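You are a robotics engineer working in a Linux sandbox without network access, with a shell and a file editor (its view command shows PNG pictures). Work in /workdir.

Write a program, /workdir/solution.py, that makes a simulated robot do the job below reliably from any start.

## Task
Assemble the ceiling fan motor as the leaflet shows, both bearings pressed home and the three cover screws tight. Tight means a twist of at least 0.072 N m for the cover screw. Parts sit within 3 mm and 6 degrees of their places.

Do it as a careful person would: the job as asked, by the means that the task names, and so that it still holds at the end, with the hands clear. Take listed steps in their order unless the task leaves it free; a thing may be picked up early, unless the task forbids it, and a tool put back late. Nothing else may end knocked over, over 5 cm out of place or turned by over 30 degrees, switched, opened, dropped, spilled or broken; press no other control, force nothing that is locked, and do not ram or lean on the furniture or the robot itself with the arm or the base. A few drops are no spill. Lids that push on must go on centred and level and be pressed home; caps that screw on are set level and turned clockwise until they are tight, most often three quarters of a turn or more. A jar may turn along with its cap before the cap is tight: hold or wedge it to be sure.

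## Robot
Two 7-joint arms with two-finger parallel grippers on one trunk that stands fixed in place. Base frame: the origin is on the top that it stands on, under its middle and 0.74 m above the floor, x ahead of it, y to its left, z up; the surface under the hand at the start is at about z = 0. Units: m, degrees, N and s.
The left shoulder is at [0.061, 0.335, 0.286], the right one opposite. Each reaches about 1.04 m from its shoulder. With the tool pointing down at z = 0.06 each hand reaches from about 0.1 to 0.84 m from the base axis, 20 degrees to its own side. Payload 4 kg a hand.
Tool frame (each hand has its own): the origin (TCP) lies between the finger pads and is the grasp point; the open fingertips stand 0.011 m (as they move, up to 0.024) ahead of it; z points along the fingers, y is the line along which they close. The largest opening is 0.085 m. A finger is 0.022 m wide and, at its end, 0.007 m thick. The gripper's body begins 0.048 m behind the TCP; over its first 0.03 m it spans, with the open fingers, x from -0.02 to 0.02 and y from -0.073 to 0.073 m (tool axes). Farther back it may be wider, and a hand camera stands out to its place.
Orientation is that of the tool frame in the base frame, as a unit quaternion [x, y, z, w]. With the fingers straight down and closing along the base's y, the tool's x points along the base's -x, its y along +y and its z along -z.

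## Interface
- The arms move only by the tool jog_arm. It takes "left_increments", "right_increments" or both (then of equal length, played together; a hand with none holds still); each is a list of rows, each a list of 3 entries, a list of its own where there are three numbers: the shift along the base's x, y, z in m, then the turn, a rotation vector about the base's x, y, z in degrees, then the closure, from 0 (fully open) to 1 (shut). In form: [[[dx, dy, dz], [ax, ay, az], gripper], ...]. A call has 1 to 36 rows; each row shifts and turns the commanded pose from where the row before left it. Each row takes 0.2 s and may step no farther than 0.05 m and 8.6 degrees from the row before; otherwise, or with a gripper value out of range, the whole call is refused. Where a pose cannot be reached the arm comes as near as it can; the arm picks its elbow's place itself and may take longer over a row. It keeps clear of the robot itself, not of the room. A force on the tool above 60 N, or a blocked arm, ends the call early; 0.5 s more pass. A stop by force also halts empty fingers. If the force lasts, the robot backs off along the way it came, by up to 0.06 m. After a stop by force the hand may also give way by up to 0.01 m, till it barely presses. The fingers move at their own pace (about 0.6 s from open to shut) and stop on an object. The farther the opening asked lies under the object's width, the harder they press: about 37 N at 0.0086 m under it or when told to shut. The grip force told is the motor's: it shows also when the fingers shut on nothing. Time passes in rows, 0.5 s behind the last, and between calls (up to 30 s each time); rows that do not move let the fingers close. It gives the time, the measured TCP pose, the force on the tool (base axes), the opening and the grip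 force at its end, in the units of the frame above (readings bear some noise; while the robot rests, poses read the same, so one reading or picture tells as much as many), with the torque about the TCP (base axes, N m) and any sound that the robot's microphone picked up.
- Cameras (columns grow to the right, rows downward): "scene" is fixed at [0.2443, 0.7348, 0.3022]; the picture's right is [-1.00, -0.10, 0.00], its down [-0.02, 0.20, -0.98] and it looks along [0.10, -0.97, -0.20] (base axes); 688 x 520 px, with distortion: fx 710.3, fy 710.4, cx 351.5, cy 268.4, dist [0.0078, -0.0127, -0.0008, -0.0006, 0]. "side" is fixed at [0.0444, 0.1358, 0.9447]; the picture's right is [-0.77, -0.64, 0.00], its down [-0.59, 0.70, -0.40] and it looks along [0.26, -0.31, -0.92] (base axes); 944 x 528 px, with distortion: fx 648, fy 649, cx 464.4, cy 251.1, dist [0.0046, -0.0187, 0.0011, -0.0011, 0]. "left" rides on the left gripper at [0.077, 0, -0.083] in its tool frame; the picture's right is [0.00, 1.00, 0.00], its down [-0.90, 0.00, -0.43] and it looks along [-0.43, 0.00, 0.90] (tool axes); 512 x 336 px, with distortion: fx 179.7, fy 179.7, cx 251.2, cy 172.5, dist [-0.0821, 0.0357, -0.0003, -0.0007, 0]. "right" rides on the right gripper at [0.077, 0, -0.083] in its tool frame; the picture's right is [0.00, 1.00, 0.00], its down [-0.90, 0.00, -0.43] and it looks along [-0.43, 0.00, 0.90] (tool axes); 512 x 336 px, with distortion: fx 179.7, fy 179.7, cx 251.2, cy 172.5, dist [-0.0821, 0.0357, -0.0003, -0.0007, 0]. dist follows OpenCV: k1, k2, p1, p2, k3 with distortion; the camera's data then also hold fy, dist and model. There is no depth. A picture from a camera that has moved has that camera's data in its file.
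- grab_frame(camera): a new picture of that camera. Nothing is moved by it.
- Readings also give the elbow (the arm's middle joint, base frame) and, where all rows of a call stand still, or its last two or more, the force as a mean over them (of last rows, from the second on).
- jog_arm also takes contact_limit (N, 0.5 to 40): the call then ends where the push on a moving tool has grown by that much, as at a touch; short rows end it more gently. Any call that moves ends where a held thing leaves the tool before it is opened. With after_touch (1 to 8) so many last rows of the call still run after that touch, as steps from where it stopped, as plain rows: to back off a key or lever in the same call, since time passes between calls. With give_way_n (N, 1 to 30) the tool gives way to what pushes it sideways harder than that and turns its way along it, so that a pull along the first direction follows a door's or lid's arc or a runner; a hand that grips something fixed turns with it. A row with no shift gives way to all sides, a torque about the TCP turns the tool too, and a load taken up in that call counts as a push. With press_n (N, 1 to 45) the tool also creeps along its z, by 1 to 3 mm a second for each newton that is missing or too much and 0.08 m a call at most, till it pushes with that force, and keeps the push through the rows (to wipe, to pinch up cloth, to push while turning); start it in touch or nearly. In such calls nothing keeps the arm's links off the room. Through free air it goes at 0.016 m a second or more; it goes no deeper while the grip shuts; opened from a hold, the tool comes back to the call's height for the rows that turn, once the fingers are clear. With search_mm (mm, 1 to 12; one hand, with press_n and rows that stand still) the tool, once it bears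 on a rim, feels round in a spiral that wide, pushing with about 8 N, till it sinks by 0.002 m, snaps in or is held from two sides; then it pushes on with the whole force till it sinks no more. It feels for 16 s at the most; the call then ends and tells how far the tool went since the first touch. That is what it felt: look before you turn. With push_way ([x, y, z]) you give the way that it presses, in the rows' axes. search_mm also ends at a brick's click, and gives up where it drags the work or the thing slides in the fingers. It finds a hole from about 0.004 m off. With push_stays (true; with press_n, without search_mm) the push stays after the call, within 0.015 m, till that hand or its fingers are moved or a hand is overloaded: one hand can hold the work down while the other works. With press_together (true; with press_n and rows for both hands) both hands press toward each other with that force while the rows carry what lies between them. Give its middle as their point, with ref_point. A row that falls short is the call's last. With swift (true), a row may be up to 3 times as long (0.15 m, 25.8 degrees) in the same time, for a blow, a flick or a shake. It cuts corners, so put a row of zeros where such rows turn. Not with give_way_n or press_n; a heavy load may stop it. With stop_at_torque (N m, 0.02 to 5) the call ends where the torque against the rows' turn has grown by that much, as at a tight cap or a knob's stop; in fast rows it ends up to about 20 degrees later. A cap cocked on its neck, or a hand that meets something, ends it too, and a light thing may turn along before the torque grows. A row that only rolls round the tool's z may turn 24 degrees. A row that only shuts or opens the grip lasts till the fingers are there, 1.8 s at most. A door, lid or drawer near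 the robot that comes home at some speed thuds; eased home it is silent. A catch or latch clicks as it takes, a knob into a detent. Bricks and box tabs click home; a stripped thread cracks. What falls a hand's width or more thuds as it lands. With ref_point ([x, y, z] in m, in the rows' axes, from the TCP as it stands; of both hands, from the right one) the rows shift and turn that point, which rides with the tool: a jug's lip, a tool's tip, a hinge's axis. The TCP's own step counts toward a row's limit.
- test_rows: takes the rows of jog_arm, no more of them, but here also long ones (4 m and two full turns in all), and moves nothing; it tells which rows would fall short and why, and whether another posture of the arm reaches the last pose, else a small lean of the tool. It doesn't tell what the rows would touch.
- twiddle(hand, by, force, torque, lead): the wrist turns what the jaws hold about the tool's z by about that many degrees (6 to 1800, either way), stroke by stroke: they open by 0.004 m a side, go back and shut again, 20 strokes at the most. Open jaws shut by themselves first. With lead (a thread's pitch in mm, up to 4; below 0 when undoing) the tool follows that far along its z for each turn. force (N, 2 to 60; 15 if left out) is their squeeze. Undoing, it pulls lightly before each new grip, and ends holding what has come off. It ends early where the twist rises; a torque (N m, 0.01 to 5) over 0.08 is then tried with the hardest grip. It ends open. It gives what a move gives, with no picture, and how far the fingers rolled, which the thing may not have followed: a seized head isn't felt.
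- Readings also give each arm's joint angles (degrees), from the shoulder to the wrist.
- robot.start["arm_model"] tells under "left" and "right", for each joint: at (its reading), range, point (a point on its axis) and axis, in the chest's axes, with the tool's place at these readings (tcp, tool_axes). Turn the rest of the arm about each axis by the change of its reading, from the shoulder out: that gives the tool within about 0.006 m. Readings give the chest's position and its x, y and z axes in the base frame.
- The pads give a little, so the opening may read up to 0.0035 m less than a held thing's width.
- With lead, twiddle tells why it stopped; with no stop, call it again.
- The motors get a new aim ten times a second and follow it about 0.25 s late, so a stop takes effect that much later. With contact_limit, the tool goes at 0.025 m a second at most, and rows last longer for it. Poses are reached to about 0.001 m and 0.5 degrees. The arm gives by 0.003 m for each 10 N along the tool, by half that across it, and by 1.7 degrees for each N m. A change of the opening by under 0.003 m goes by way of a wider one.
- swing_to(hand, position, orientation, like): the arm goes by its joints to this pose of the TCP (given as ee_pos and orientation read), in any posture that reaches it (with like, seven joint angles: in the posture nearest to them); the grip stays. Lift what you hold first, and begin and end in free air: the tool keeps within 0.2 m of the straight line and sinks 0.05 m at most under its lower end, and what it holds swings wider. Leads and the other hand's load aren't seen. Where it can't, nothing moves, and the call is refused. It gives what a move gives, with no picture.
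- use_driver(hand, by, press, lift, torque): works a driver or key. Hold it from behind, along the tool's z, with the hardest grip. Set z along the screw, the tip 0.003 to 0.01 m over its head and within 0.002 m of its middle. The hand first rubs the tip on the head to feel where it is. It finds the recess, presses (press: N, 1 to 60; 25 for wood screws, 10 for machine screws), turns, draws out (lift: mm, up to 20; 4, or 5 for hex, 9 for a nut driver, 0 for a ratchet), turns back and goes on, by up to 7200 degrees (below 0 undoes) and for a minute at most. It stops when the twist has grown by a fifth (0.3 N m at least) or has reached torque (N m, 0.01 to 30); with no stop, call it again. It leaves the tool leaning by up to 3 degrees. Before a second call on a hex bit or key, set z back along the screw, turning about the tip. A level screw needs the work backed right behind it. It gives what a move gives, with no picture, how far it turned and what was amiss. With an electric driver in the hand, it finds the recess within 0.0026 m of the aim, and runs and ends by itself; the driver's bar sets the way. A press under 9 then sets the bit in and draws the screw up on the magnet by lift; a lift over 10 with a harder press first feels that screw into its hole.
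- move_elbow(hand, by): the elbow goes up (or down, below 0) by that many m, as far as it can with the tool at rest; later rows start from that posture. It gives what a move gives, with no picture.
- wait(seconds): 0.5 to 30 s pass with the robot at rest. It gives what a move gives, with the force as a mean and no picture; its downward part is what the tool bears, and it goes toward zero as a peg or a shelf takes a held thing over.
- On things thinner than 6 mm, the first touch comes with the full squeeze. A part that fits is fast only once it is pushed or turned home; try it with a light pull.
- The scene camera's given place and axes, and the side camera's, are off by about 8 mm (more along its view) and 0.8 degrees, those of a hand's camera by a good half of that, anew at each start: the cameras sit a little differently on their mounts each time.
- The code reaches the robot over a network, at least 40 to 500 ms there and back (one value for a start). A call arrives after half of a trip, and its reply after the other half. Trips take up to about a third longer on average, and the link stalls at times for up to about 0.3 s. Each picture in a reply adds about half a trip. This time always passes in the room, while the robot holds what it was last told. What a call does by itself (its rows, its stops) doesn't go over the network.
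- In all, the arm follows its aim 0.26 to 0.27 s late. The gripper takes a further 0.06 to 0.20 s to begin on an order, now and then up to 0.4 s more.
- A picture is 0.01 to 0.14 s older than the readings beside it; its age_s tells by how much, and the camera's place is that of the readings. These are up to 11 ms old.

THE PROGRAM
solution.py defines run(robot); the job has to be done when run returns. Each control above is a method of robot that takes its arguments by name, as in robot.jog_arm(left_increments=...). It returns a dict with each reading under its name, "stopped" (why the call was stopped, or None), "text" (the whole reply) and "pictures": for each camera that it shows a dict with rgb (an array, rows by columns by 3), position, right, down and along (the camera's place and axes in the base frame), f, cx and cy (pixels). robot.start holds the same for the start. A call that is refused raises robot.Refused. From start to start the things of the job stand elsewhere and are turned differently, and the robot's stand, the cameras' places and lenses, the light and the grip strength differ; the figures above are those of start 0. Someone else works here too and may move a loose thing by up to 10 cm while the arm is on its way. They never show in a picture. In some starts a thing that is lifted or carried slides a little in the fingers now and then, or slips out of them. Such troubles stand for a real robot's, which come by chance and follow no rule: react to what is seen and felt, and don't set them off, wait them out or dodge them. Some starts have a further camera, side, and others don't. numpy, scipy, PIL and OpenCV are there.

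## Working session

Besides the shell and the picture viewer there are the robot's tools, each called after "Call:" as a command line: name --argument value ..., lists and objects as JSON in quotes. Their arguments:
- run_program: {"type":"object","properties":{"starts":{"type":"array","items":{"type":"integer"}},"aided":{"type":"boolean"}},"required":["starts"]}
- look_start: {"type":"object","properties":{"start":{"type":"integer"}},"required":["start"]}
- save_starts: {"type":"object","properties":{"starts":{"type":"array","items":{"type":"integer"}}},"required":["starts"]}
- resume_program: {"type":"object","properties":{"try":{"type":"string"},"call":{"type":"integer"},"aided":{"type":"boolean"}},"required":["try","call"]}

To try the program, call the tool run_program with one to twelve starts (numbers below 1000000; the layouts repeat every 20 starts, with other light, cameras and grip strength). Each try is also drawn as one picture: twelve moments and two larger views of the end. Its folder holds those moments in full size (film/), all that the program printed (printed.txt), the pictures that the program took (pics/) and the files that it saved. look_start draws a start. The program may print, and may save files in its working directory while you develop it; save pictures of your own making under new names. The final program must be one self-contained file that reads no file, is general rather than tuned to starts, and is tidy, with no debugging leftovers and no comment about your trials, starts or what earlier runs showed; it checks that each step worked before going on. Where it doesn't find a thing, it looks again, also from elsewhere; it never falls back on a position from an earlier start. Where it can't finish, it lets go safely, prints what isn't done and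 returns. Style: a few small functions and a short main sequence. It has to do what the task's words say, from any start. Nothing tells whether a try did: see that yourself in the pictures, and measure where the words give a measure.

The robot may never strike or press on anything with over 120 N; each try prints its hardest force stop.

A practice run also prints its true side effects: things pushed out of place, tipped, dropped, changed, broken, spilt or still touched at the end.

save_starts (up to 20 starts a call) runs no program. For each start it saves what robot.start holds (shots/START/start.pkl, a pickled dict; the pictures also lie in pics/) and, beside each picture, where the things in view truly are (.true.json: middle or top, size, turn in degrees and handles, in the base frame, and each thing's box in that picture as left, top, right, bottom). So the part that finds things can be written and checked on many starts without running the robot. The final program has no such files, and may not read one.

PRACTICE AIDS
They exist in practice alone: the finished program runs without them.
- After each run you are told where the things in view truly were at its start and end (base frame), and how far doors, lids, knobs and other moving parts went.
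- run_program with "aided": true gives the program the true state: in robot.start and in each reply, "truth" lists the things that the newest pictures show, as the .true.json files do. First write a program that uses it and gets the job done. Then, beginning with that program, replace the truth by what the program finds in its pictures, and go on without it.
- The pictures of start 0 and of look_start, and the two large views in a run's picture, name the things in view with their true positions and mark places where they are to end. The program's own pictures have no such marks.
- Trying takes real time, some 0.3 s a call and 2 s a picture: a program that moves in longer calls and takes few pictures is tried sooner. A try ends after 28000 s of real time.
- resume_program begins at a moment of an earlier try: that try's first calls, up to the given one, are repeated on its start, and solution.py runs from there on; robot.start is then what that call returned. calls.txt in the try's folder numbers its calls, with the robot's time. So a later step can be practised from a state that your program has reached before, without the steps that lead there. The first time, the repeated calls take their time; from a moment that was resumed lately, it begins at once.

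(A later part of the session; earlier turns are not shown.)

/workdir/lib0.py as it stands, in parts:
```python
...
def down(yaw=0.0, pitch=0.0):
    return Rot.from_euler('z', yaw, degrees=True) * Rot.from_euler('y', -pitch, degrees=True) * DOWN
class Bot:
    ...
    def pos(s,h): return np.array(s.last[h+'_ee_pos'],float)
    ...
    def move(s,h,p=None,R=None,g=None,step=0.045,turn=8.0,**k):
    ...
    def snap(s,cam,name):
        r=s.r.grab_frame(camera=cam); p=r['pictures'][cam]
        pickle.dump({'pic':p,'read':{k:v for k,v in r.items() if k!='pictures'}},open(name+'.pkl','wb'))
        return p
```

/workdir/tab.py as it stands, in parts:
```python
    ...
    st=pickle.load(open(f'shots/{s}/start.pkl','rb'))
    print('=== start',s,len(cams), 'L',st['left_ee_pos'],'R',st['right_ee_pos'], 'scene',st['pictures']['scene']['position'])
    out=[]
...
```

View /workdir/v/leaf_all.png

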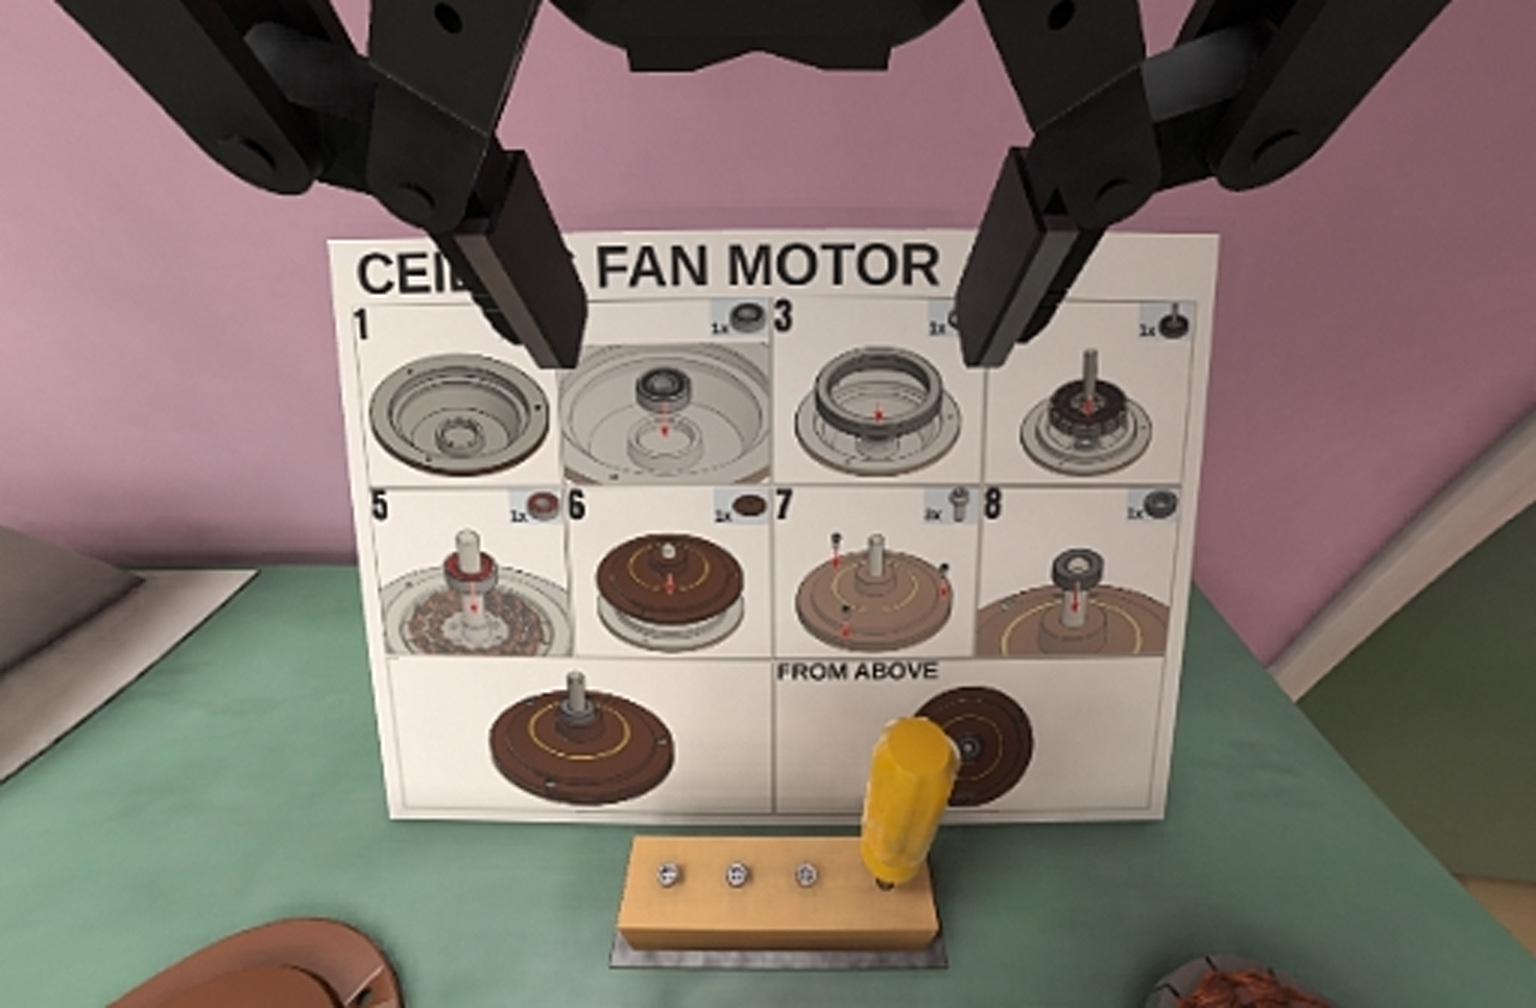

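View /workdir/v/leaf_0.png

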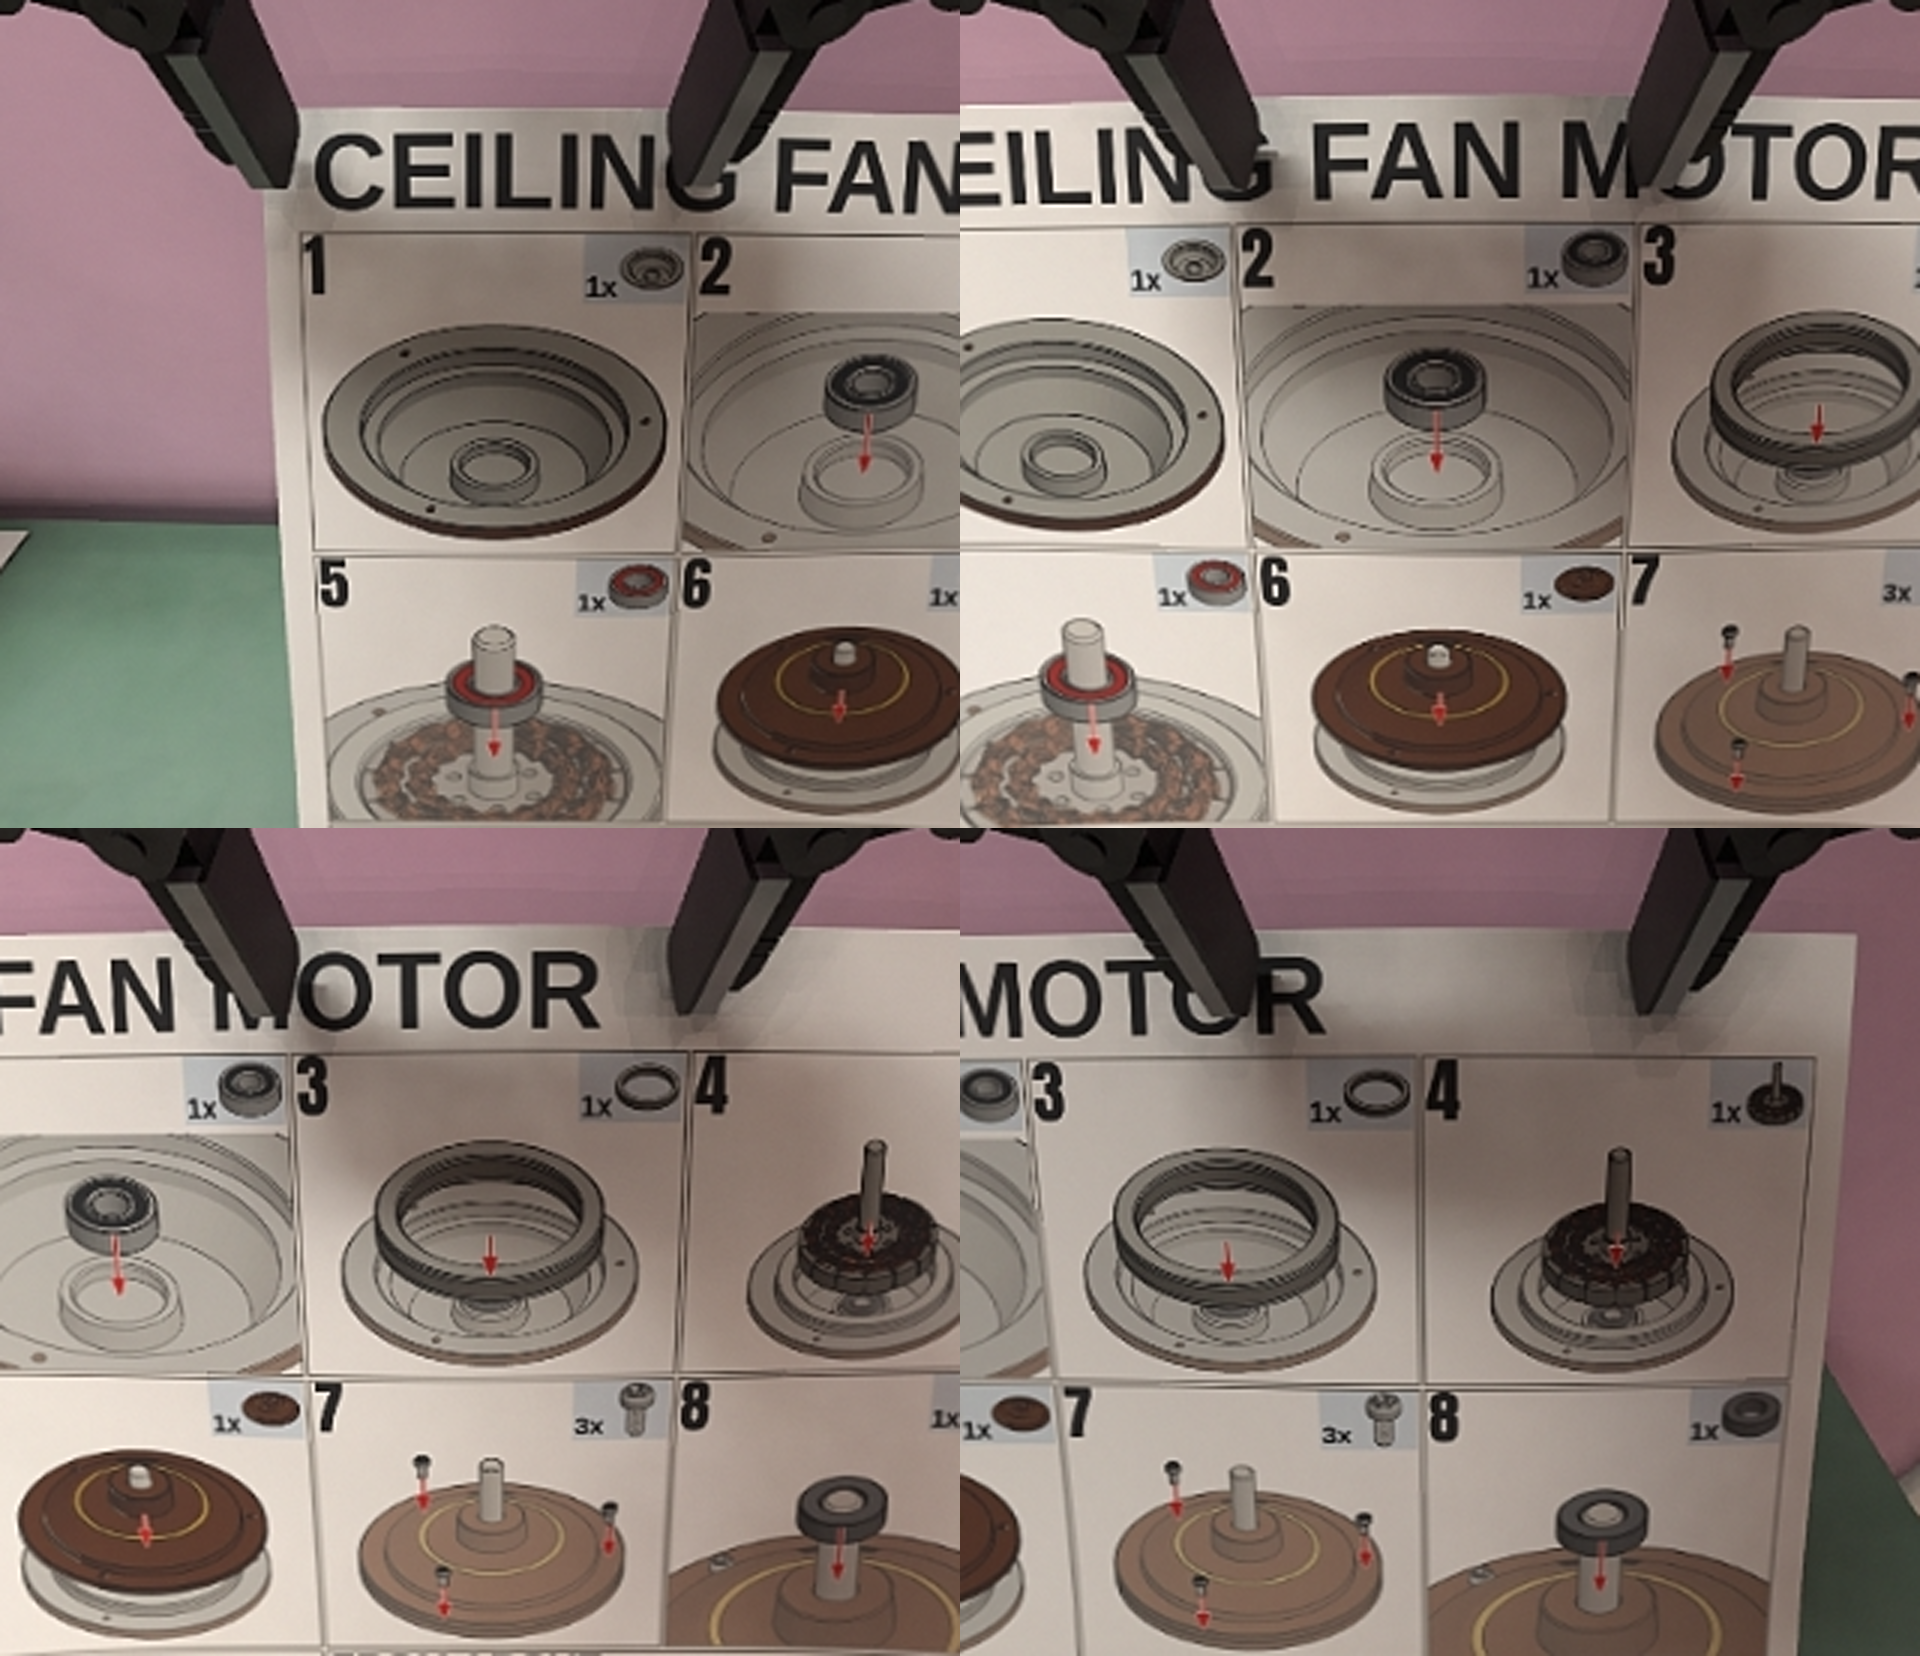

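```bash
cd /workdir; cat lib0.py > solution.py; cat >> solution.py <<'E'
def view(b,h,target,dist,yaw,pitch,name):
    R=down(yaw,pitch)
    c=np.array(target)-dist*R.apply([-0.43,0,0.903])
    p=c-R.apply([0.077,0,-0.083])
    b.move(h,p,R); 
    print(name,np.round(p,3),b.pos(h),b.last['stopped'])
    b.snap(h,name)
def run(robot):
    b=Bot(robot)
    print(robot.start['truth'])
    b.move('right',[0.30,-0.62,0.33])
    h='left'
    b.move('left',[0.36,0.0,0.30])
    C=[0.36,-0.08,0.03]; i=0
    for yaw,pitch,dist in [(0,0,0.2),(0,0,0.30),(0,-20,0.2),(-45,0,0.17),(-90,0,0.17),(-90,0,0.3),(-90,-20,0.2),(-90,25,0.22),(-135,0,0.2),(-180,0,0.3),(-135,-15,0.3),(-45,20,0.25),(0,25,0.2),(35,0,0.2),(35,0,0.3)]:
        view(b,h,C,dist,yaw,pitch,'low%02d'%i); i+=1
    C=[0.415,0.145,0.03]; i=0
    for yaw,pitch,dist in [(0,0,0.3),(0,0,0.17),(0,-20,0.2),(0,40,0.2),(-90,0,0.17),(-90,30,0.2),(-45,0,0.2)]:
        view(b,h,C,dist,yaw,pitch,'upp%02d'%i); i+=1
    for nm,C in (('red',[0.187,0.086,0.01]),('blk',[0.201,0.006,0.01]),('seal',[0.231,-0.133,0.01])):
        i=0
        for yaw,pitch,dist in [(-90,0,0.2),(-90,0,0.13),(-130,-15,0.14),(-130,30,0.15)]:
            view(b,h,C,dist,yaw,pitch,nm+'%02d'%i); i+=1
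    b.move(h,[0.3,-0.1,0.28])
    i=0
    for yaw,pitch,dist in [(-60,0,0.3),(-60,0,0.2),(-60,25,0.22),(-100,10,0.2)]:
        view(b,h,[0.27,-0.29,0.01],dist,yaw,pitch,'ring%02d'%i); i+=1
    b.move(h,[0.33,-0.2,0.28])
    i=0
    for yaw,pitch,dist in [(-60,0,0.25),(-60,25,0.25),(-40,45,0.23)]:
        view(b,h,[0.43,-0.264,0.06],dist,yaw,pitch,'sta%02d'%i); i+=1
    b.move(h,[0.36,-0.08,0.28])
    i=0
    for yaw,pitch,dist in [(0,0,0.28),(0,35,0.2),(0,50,0.19)]:
        view(b,h,[0.505,-0.06,0.06],dist,yaw,pitch,'blk_%02d'%i); i+=1
    b.move(h,[0.36,-0.08,0.28])
E
```

```text
(no output)
```

Call:
run_program --starts '[0]' --aided true

```text
start 0: the program ran to its end; ended at 93 s after 94 calls; force stops 0; side effects: none; picture: runs/003_start0/film.png
truly, at the start (base frame, m): rotor ring middle [0.251, -0.306, 0.009], turned 102.0 degrees; wound stator middle [0.43, -0.264, 0.061], turned -81.0 degrees; upper motor cover middle [0.415, 0.145, 0.021], turned -70.0 degrees; grey dust seal middle [0.231, -0.133, 0.005], turned 180.0 degrees; small black bearing middle [0.201, 0.006, 0.005], turned 68.0 degrees; large red bearing middle [0.187, 0.086, 0.006], turned 75.0 degrees; cover screw middle [0.505, -0.035, 0.041], turned -90.0 degrees; cover screw middle [0.505, -0.065, 0.041], turned -90.0 degrees; cover screw middle [0.505, -0.095, 0.041], turned -90.0 degrees; yellow screwdriver middle [0.505, -0.128, 0.083], turned -90.0 degrees; stator block middle [0.43, -0.264, 0.008], turned -81.0 degrees; ceiling fan motor leaflet middle [0.637, -0.08, 0.133], turned -90.0 degrees; lower motor cover middle [0.36, -0.08, 0.018], turned -90.0 degrees; yellow sleeve middle [0.32, 0.31, 0.03], turned -90.0 degrees; black sleeve middle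 [0.32, 0.35, 0.03], turned -90.0 degrees; shielded bearing middle [0.44, 0.4, 0.005], turned -90.0 degrees
truly, at the end (base frame, m): rotor ring middle [0.251, -0.306, 0.009], turned 102.0 degrees; wound stator middle [0.43, -0.264, 0.061], turned -81.0 degrees; upper motor cover middle [0.415, 0.145, 0.021], turned -70.0 degrees; grey dust seal middle [0.231, -0.133, 0.005], turned 180.0 degrees; small black bearing middle [0.201, 0.006, 0.005], turned 68.0 degrees; large red bearing middle [0.187, 0.086, 0.006], turned 75.0 degrees; cover screw middle [0.505, -0.035, 0.041], turned -90.0 degrees; cover screw middle [0.505, -0.065, 0.041], turned -90.0 degrees; cover screw middle [0.505, -0.095, 0.041], turned -90.0 degrees; yellow screwdriver middle [0.505, -0.128, 0.083], turned -90.0 degrees; lower motor cover middle [0.36, -0.08, 0.018], turned -90.0 degrees; ceiling fan motor leaflet middle [0.637, -0.08, 0.133], turned -90.0 degrees; stator block middle [0.43, -0.264, 0.008], turned -81.0 degrees
 -0.08   0.218] [ 0.3066 -0.0764  0.2205] None
low02 [ 0.385 -0.08   0.125] [ 0.3843 -0.0822  0.1239] None
low03 [ 0.363 -0.083  0.101] [ 0.3638 -0.082   0.1013] None
low04 [ 0.36  -0.084  0.101] [ 0.3612 -0.0845  0.1003] None
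low05 [ 0.36  -0.028  0.218] [ 0.3589 -0.0267  0.2179] None
low06 [ 0.36  -0.105  0.125] [ 0.3597 -0.1052  0.1242] None
low07 [ 0.36  -0.015  0.127] [ 0.3603 -0.0167  0.129 ] None
low08 [ 0.366 -0.074  0.128] [ 0.3626 -0.0369  0.1267] None
low09 [ 0.412 -0.08   0.218] [ 0.3628 -0.0368  0.1268] None
low10 [ 0.361 -0.079  0.225] [ 0.3628 -0.0371  0.1276] None
low11 [ 0.305 -0.025  0.154] [ 0.305  -0.0247  0.155 ] None
low12 [ 0.311 -0.08   0.115] [ 0.3102 -0.0796  0.1137] None
low13 [ 0.353 -0.085  0.128] [ 0.3535 -0.0851  0.1287] None
low14 [ 0.317 -0.11   0.218] [ 0.3178 -0.1097  0.2174] None
upp00 [0.363 0.145 0.218] [0.3623 0.1477 0.2171] None
upp01 [0.419 0.145 0.101] [0.4186 0.1433 0.1013] None
upp02 [0.44  0.145 0.125] [0.4398 0.1445 0.1243] None
upp03 [0.345 0.145 0.099] [0.3555 0.144  0.102 ] None
upp04 [0.415 0.141 0.101] [0.4154 0.1418 0.1006] None
upp05 [0.415 0.202 0.11 ] [0.415  0.1763 0.1066] None
upp06 [0.409 0.151 0.128] [0.408  0.1499 0.1288] None
red00 [0.187 0.095 0.108] [0.1863 0.0962 0.1074] None
red01 [0.187 0.065 0.044] [0.1858 0.0643 0.0437] None
red02 [0.169 0.065 0.048] [0.1719 0.0645 0.0468] None
red03 [0.197 0.098 0.062] [0.1965 0.0983 0.0625] None
blk00 [0.201 0.015 0.108] [0.2012 0.013  0.1067] None
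blk01 [ 0.201 -0.015  0.044] [ 0.2019 -0.0148  0.0433] None
blk02 [ 0.183 -0.015  0.048] [ 0.182  -0.0146  0.0489] None
blk03 [0.211 0.018 0.062] [0.2072 0.0146 0.0589] None
seal00 [ 0.231 -0.124  0.108] [ 0.2308 -0.1243  0.1084] None
seal01 [ 0.231 -0.154  0.044] [ 0.2305 -0.1539  0.0456] None
seal02 [ 0.213 -0.154  0.048] [ 0.2169 -0.1542  0.0447] None
seal03 [ 0.241 -0.121  0.062] [ 0.2216 -0.1439  0.0487] None
ring00 [ 0.244 -0.245  0.198] [ 0.2428 -0.245   0.1957] None
ring01 [ 0.266 -0.282  0.108] [ 0.2633 -0.2824  0.1082] None
ring02 [ 0.238 -0.234  0.107] [ 0.2403 -0.2339  0.1082] None
ring03 [ 0.274 -0.265  0.105] [ 0.2742 -0.2637  0.1029] None
sta00 [ 0.415 -0.238  0.203] [ 0.413  -0.2385  0.2028] None
sta01 [ 0.386 -0.188  0.176] [ 0.3866 -0.1868  0.1749] None
sta02 [ 0.351 -0.197  0.133] [ 0.3512 -0.1981  0.1344] None
blk_00 [ 0.462 -0.06   0.23 ] [ 0.4618 -0.0611  0.2313] None
blk_01 [ 0.442 -0.06   0.135] [ 0.4425 -0.0594  0.1332] None
blk_02 [ 0.434 -0.06   0.113] [ 0.4341 -0.0597  0.1141] None
```

```bash
cd /workdir; cat > vw.py <<'E'
import pickle,cv2,numpy as np,sys,glob
def load(run,n): return pickle.load(open(f'{run}/{n}.pkl','rb'))
def sheet(ims,cols,out):
    h=max(i.shape[0] for i in ims); w=max(i.shape[1] for i in ims)
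    ims=[cv2.copyMakeBorder(i,0,h-i.shape[0],0,w-i.shape[1],cv2.BORDER_CONSTANT) for i in ims]
    while len(ims)%cols: ims.append(np.zeros_like(ims[0]))
    cv2.imwrite(out,np.vstack([np.hstack(ims[i:i+cols]) for i in range(0,len(ims),cols)]))
def crop(run,n,half=(110,90),z=3,c=(251,172)):
    im=load(run,n)['pic']['rgb'][:,:,::-1]
    im=im[max(0,c[1]-half[1]):c[1]+half[1],c[0]-half[0]:c[0]+half[0]]
    im=cv2.resize(cv2.rotate(im.copy(),cv2.ROTATE_180),None,fx=z,fy=z,interpolation=cv2.INTER_CUBIC)
    cv2.putText(im,n,(4,18),0,0.6,(0,255,255),2); return im
E
python3 -c "
from vw import *
r='runs/003_start0'
sheet([crop(r,n,(120,100),3) for n in ['low03','low02','upp01','upp03']],2,'v/a.png')
sheet([crop(r,n,(40,40),5) for n in ['red01','blk01','seal01']]+[crop(r,'ring02',(80,80),2.5)]+[crop(r,n,(67,67),3) for n in ['sta00','sta02','blk_01','blk_02']],4,'v/b.png')
"; grep -o "{'name': 'cover screw[^}]*}" runs/003_start0/printed.txt | head -2
```

```text
{'name': 'cover screw', 'centre': [0.505, -0.035, 0.041], 'size': [0.009, 0.009, 0.016], 'yaw': -90.0, 'tilt': 0, 'foot_top_z': [0.033, 0.049]}
{'name': 'cover screw', 'centre': [0.505, -0.065, 0.041], 'size': [0.009, 0.009, 0.016], 'yaw': -90.0, 'tilt': 0, 'foot_top_z': [0.033, 0.049]}
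```

View /workdir/v/a.png

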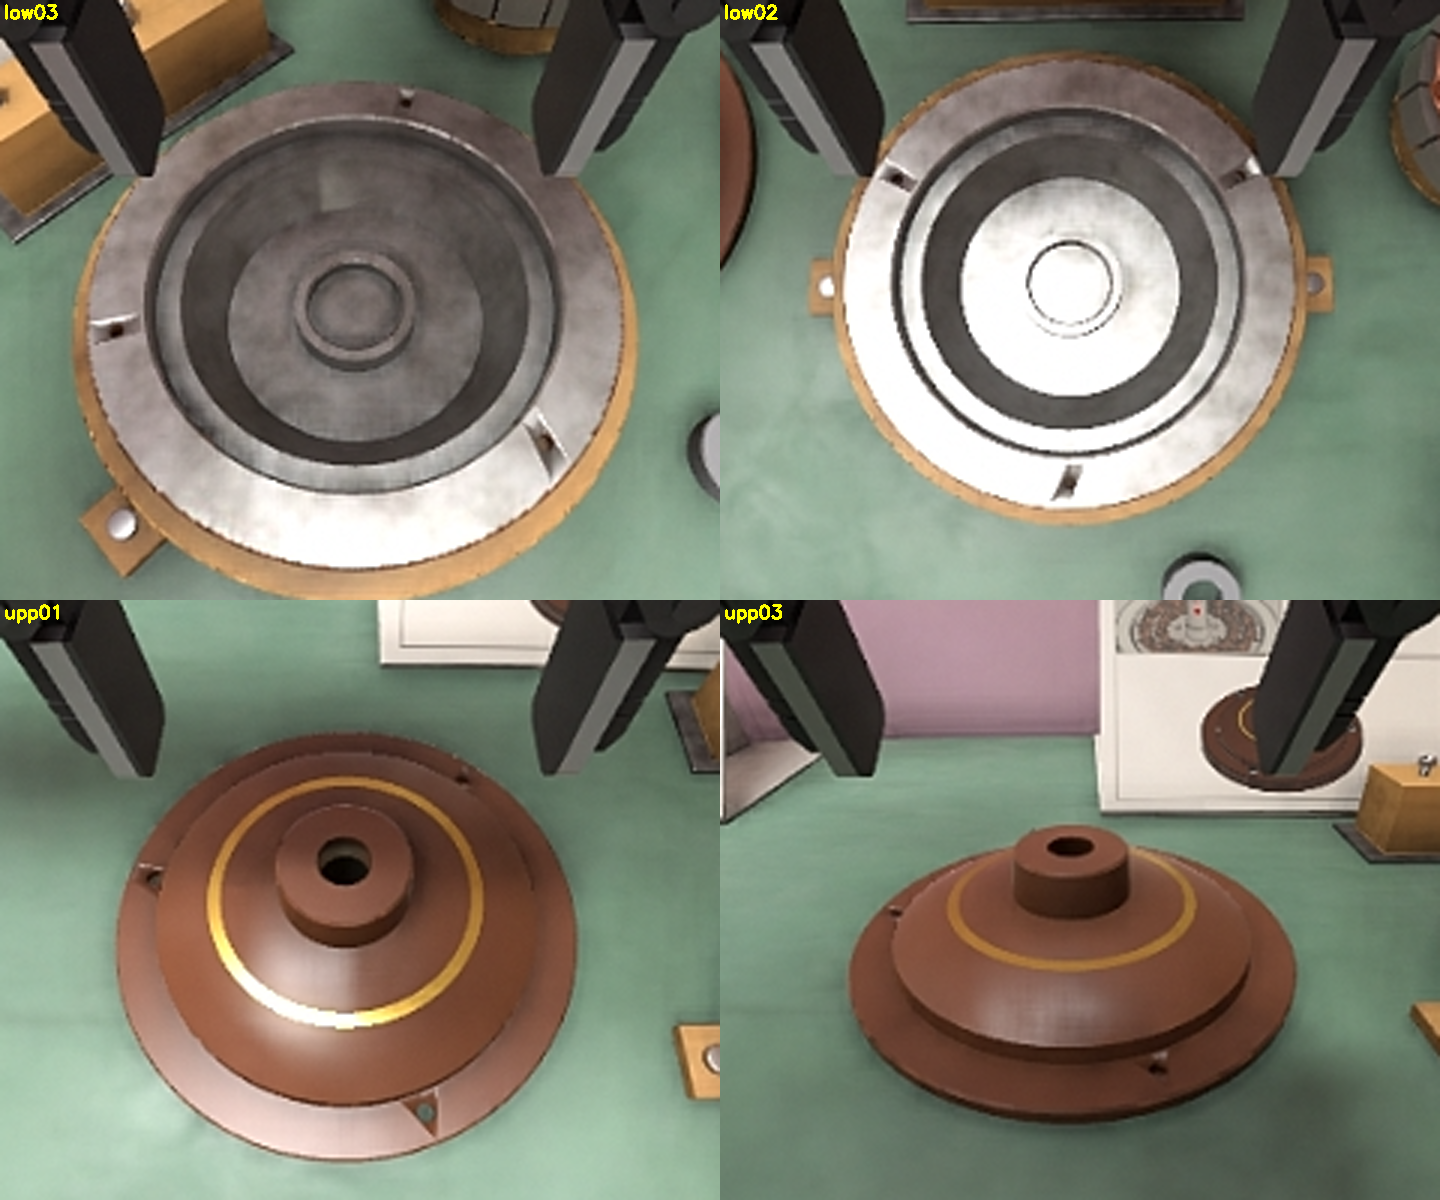

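View /workdir/v/b.png

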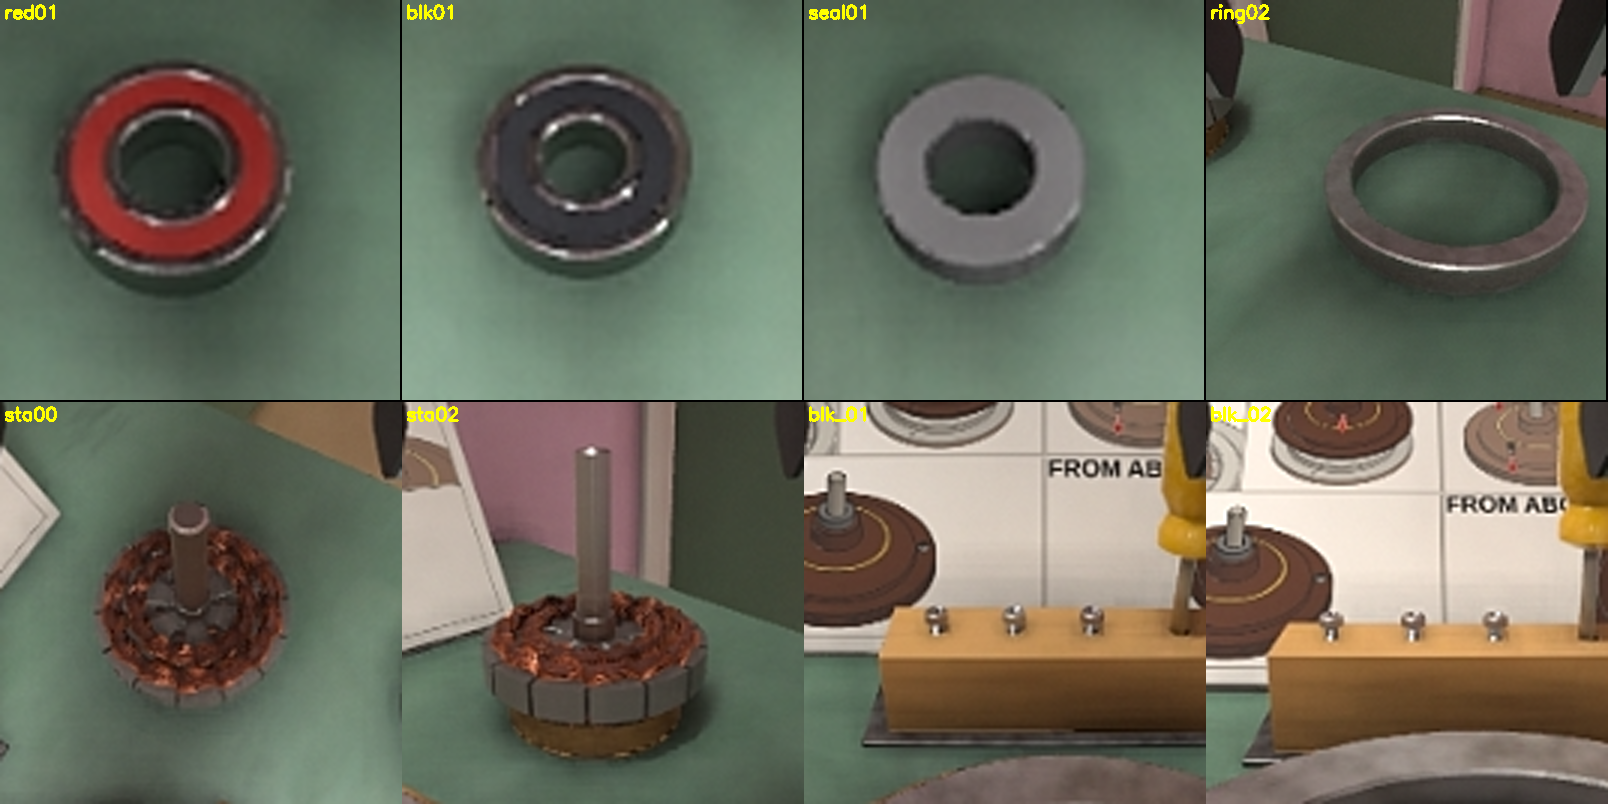

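```bash
cd /workdir; cat > ba0.py <<'E'
import numpy as np, cv2, pickle
from scipy.spatial.transform import Rotation as Rot
from scipy.optimize import least_squares
from scipy.ndimage import map_coordinates
from vw import *
class View:
    def __init__(s,pic):
        s.rgb=pic['rgb']; s.img=np.sqrt(pic['rgb'].astype(np.float32)*255) if 0 else pic['rgb'].astype(np.float32)
        s.p0=np.array(pic['position']); 
        s.R0=Rot.from_matrix(np.array([pic['right'],pic['down'],pic['along']]).T).as_matrix()
        s.f=np.array([pic['f'],pic['fy']]); s.c=np.array([pic['cx'],pic['cy']]); s.k=np.array(pic['dist'])
    def project(s,P,m):
        q=(P-s.p0)@s.R0-m[:3]
        q=q@Rot.from_rotvec(m[3:6]).as_matrix()
        x,y=q[...,0]/q[...,2],q[...,1]/q[...,2]; r2=x*x+y*y; k=s.k.copy(); f=s.f; c=s.c
        if len(m)>6: f=f*(1+m[6]); c=c+m[7:9]*100; k[0]+=m[9]
        g=1+k[0]*r2+k[1]*r2*r2
        u=x*g+2*k[2]*x*y+k[3]*(r2+2*x*x); v=y*g+k[2]*(r2+2*y*y)+2*k[3]*x*y
        return np.stack([u,v],-1)*f+c
    def sample(s,uv):
        return np.stack([map_coordinates(s.img[...,i],[uv[...,1],uv[...,0]],order=3,mode='nearest') for i in range(3)],-1)
def circ(c,r,z,a): return np.stack([c[0]+r*np.cos(a),c[1]+r*np.sin(a),np.full_like(a,z)],-1)
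def edges(v,m,c,r,z,w,n=90):
    a=np.linspace(0,2*np.pi,n,endpoint=False)
    p=v.project(circ(c,r,z,a),m); t=v.project(circ(c,r,z,a+0.01),m)-p
    nn=np.stack([t[:,1],-t[:,0]],-1); nn/=np.linalg.norm(nn,axis=1)[:,None]
    o=np.arange(-w-0.5,w+0.51,0.25)
    tt=np.stack([-nn[:,1],nn[:,0]],-1)
    prof=sum(v.sample(p[:,None]+nn[:,None]*o[None,:,None]+tt[:,None]*d) for d in (-1,0,1))/3
    g=np.linalg.norm(prof[:,4:]-prof[:,:-4],axis=-1); oo=o[2:-2]
    i=g.argmax(1); ok=(i>0)&(i<len(oo)-1)&(g.max(1)>12)
    i=np.clip(i,1,len(oo)-2); k=np.arange(n)
    d=0.5*(g[k,i-1]-g[k,i+1])/(g[k,i-1]-2*g[k,i]+g[k,i+1]-1e-9)
    e=p+nn*(oo[i]+0.25*d)[:,None]
    ok&=(e[:,1]>2)&(e[:,1]<205)&(e[:,0]>2)&(e[:,0]<509)|((e[:,1]>=205)&(e[:,1]<280)&(abs(e[:,0]-251)<55))
    return a[ok],e[ok],nn[ok]
def fit(views,c,circles,m,free_m=True,ws=(4,3,2,1.5,1.5),fixc=False,fixz=None):
    c=np.array(c,float); circles=np.array(circles,float); m=np.array(m,float); nm=len(m)
    for it,w in enumerate(ws):
        obs=[(v,j,*edges(v,m,c,*circles[j],w)) for v in views for j in range(len(circles))]
        def res(x,split=False):
            mm=x[:nm] if free_m else m
            cc=x[nm:nm+2]; cs=x[nm+2:].reshape(-1,2)
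            r=[((v.project(circ(cc,*cs[j],a),mm)-e)*nn).sum(1) for v,j,a,e,nn in obs]
            if split: return r
            return np.concatenate(r+[(cs-circles).ravel()*(1e4 if it<1 else 10),(x[:nm]-m)*1])
        x=least_squares(res,np.r_[m,c,circles.ravel()],loss='cauchy',f_scale=w/5,x_scale=0.001).x
        if free_m: m=x[:nm]
        c=x[nm:nm+2]; circles=x[nm+2:].reshape(-1,2)
    r=res(x,True)
    print('m',np.round(m[:3]*1000,2),np.round(np.degrees(m[3:6]),3),m[6:],'c',np.round(c*1000,2))
    for j in range(len(circles)):
        rr=np.concatenate([q for q,o in zip(r,obs) if o[1]==j]); print('  r,z',np.round(circles[j]*1000,2),'n',len(rr),'mad %.2f'%np.median(abs(rr)))
    return m,c,circles
def overlay(v,m,c,circles,half=(120,100),z=4,ctr=(251,172)):
    im=cv2.resize(v.rgb[:,:,::-1],None,fx=z,fy=z,interpolation=cv2.INTER_CUBIC)
    for r,zz in circles:
        for p in v.project(circ(c,r,zz,np.linspace(0,6.283,60)),m): cv2.circle(im,tuple(np.round((p+0.5)*z-0.5).astype(int).tolist()),1,(255,0,255),-1)
    return cv2.rotate(im[(ctr[1]-half[1])*z:(ctr[1]+half[1])*z,(ctr[0]-half[0])*z:(ctr[0]+half[0])*z].copy(),cv2.ROTATE_180)
E
cat > t1.py <<'E'
from ba0 import *
r='runs/003_start0'
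V=[View(load(r,'low%02d'%i)['pic']) for i in (0,1,2,3,4,5,6,7,8,11,12,13,14)]
C=[(0.082,0.036),(0.0645,0.036),(0.056,0.028),(0.046,0.005),(0.0165,0.015)]
m,c,C=fit(V,[0.36,-0.08],C,np.zeros(6),ws=(5,4,3,2,1.5,1.5))
m2,c2,C2=fit(V,c,C,np.r_[m,0,0,0,0],ws=(1.5,1.5))
sheet([overlay(V[i],m,c,C,z=3) for i in (2,3,7,10)],2,'v/a.png')
pickle.dump(m,open('m0.pkl','wb'))
E
time python3 t1.py
```

```text
m [-3.08 -4.7  -2.83] [ 0.376  0.342 -0.154] [] c [359.38 -79.2 ]
  r,z [82.88 35.39] n 1025 mad 0.21
  r,z [65.33 33.92] n 1137 mad 0.26
  r,z [56.84 26.78] n 1064 mad 0.11
  r,z [46.01  4.57] n 1028 mad 0.10
  r,z [17.76 10.63] n 942 mad 0.27
m [-3.   -4.84 -2.22] [ 0.319  0.052 -0.162] [-0.00813905 -0.00876376  0.00126235 -0.01597249] c [359.39 -79.19]
  r,z [83.45 35.61] n 1023 mad 0.22
  r,z [65.74 34.03] n 1139 mad 0.26
  r,z [57.2 26.8] n 1062 mad 0.11
  r,z [46.33  4.38] n 1026 mad 0.11
  r,z [17.8  10.63] n 930 mad 0.27
real	0m47.152s
user	0m52.903s
sys	0m0.385s
```

View /workdir/v/a.png

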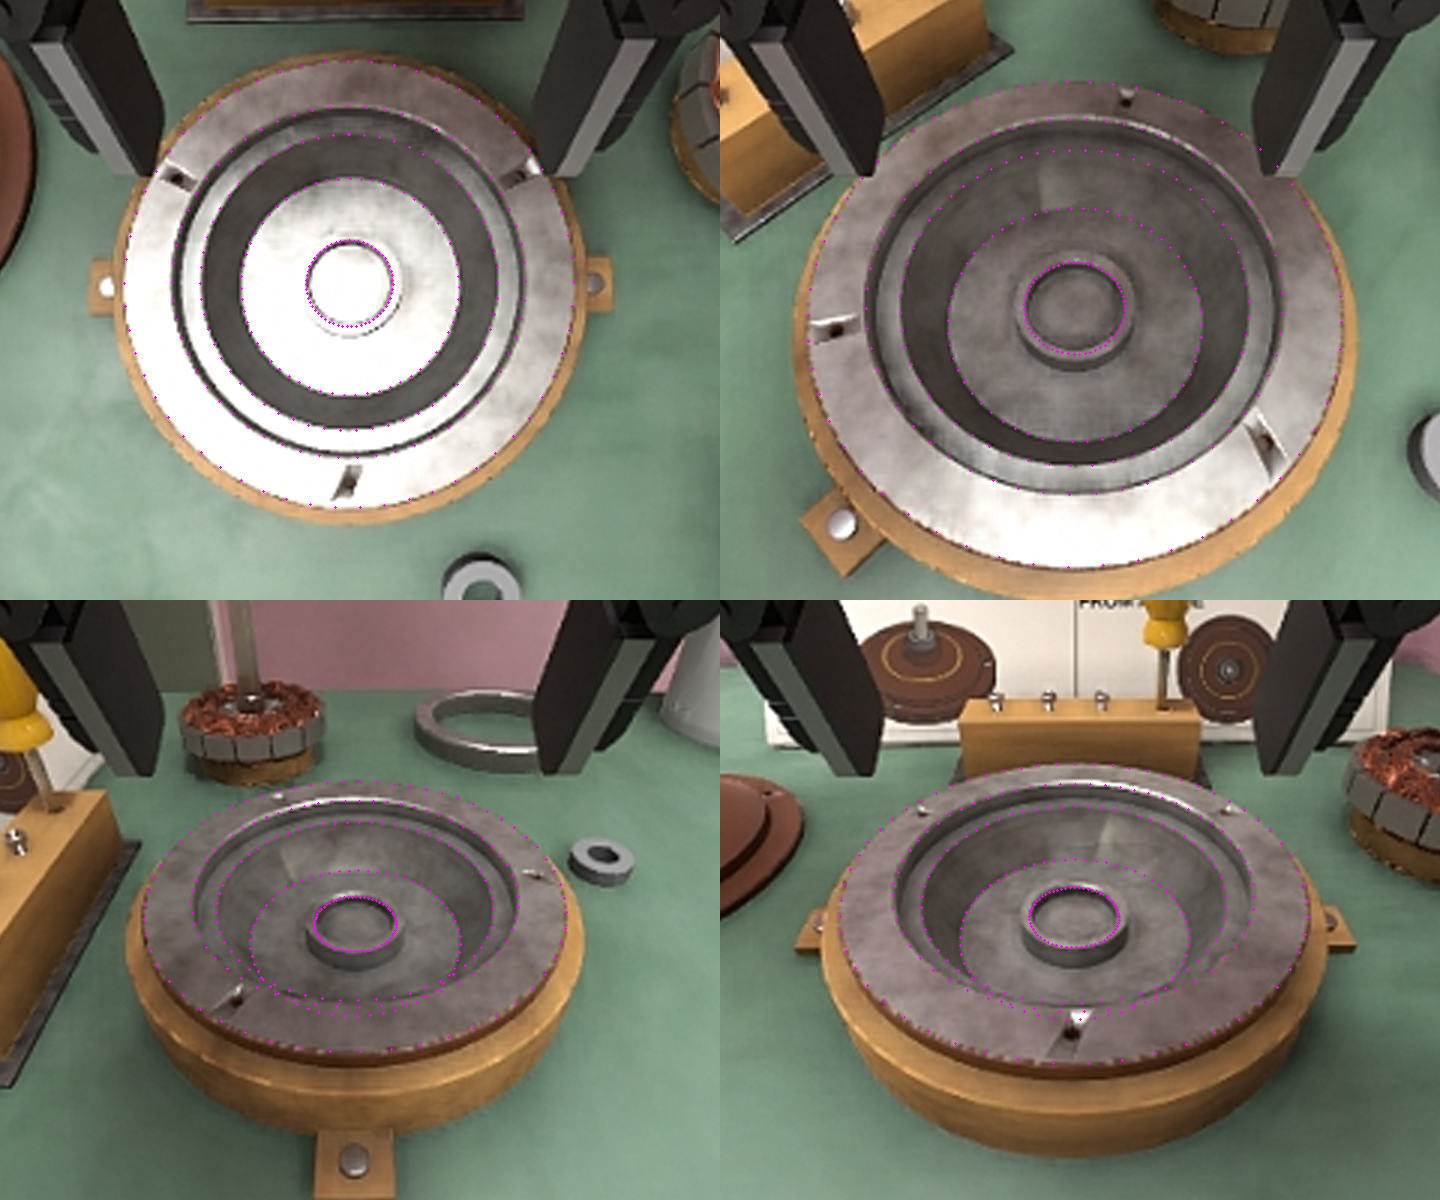

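```bash
cd /workdir; sed -i 's|return np.stack(\[map_coordinates.*|return cv2.remap(s.img,uv[...,0].astype(np.float32),uv[...,1].astype(np.float32),cv2.INTER_CUBIC,borderMode=cv2.BORDER_REPLICATE)|' ba0.py
cat > t2.py <<'E'
from ba0 import *
r='runs/003_start0'
m=pickle.load(open('m0.pkl','rb'))
V=[View(load(r,'upp%02d'%i)['pic']) for i in range(7)]
C=[(0.083,0.004),(0.068,0.011),(0.0465,0.0205),(0.0425,0.0215),(0.0205,0.042),(0.0083,0.042)]
_,c,C=fit(V,[0.4145,0.146],C,m,free_m=False,ws=(2,1.5,1.5,1.5))
ims=[overlay(V[i],m,c,C,z=3,half=(100,80)) for i in (1,3)]
for nm,c,C in (('red',[0.187,0.086],[(0.0175,0.011),(0.0153,0.0105),(0.0095,0.0105)]),('blk',[0.201,0.006],[(0.016,0.01),(0.0135,0.0095),(0.0075,0.0095)]),('seal',[0.231,-0.133],[(0.016,0.01),(0.008,0.01)])):
    V=[View(load(r,nm+'%02d'%i)['pic']) for i in range(4)]
    _,c,C=fit(V,c,C,m,free_m=False,ws=(2,1.5,1,1))
    ims.append(overlay(V[1],m,c,C,z=8,half=(35,30)))
V=[View(load(r,'ring%02d'%i)['pic']) for i in range(4)]
_,c,C=fit(V,[0.251,-0.306],[(0.064,0.018),(0.052,0.018)],m,free_m=False,ws=(3,2,1.5,1.5))
ims.append(overlay(V[1],m,c,C,z=3,half=(100,80)))
sheet(ims,3,'v/a.png')
E
time python3 t2.py
```

```text
m [-3.08 -4.7  -2.83] [ 0.376  0.342 -0.154] [] c [414.56 145.66]
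  r,z [84.13  4.35] n 593 mad 0.19
  r,z [67.1  11.43] n 414 mad 0.18
  r,z [46.11 22.  ] n 587 mad 0.11
  r,z [41.95 22.43] n 580 mad 0.10
  r,z [20.92 40.63] n 564 mad 0.26
  r,z [ 8.35 41.55] n 620 mad 0.10
m [-3.08 -4.7  -2.83] [ 0.376  0.342 -0.154] [] c [186.85  87.19]
  r,z [16.82 10.91] n 281 mad 0.20
  r,z [15.29 11.06] n 291 mad 0.24
  r,z [ 9.67 10.71] n 305 mad 0.16
m [-3.08 -4.7  -2.83] [ 0.376  0.342 -0.154] [] c [200.93   7.46]
  r,z [15.35 10.3 ] n 310 mad 0.17
  r,z [13.62  8.59] n 289 mad 0.18
  r,z [7.75 9.44] n 245 mad 0.35
m [-3.08 -4.7  -2.83] [ 0.376  0.342 -0.154] [] c [ 230.74 -132.05]
  r,z [15.75  8.75] n 352 mad 0.14
  r,z [8.16 8.78] n 360 mad 0.15
m [-3.08 -4.7  -2.83] [ 0.376  0.342 -0.154] [] c [ 250.93 -305.48]
  r,z [63.85 16.93] n 312 mad 0.21
  r,z [51.12 16.44] n 355 mad 0.19
real	0m8.438s
user	0m13.547s
sys	0m0.243s
```

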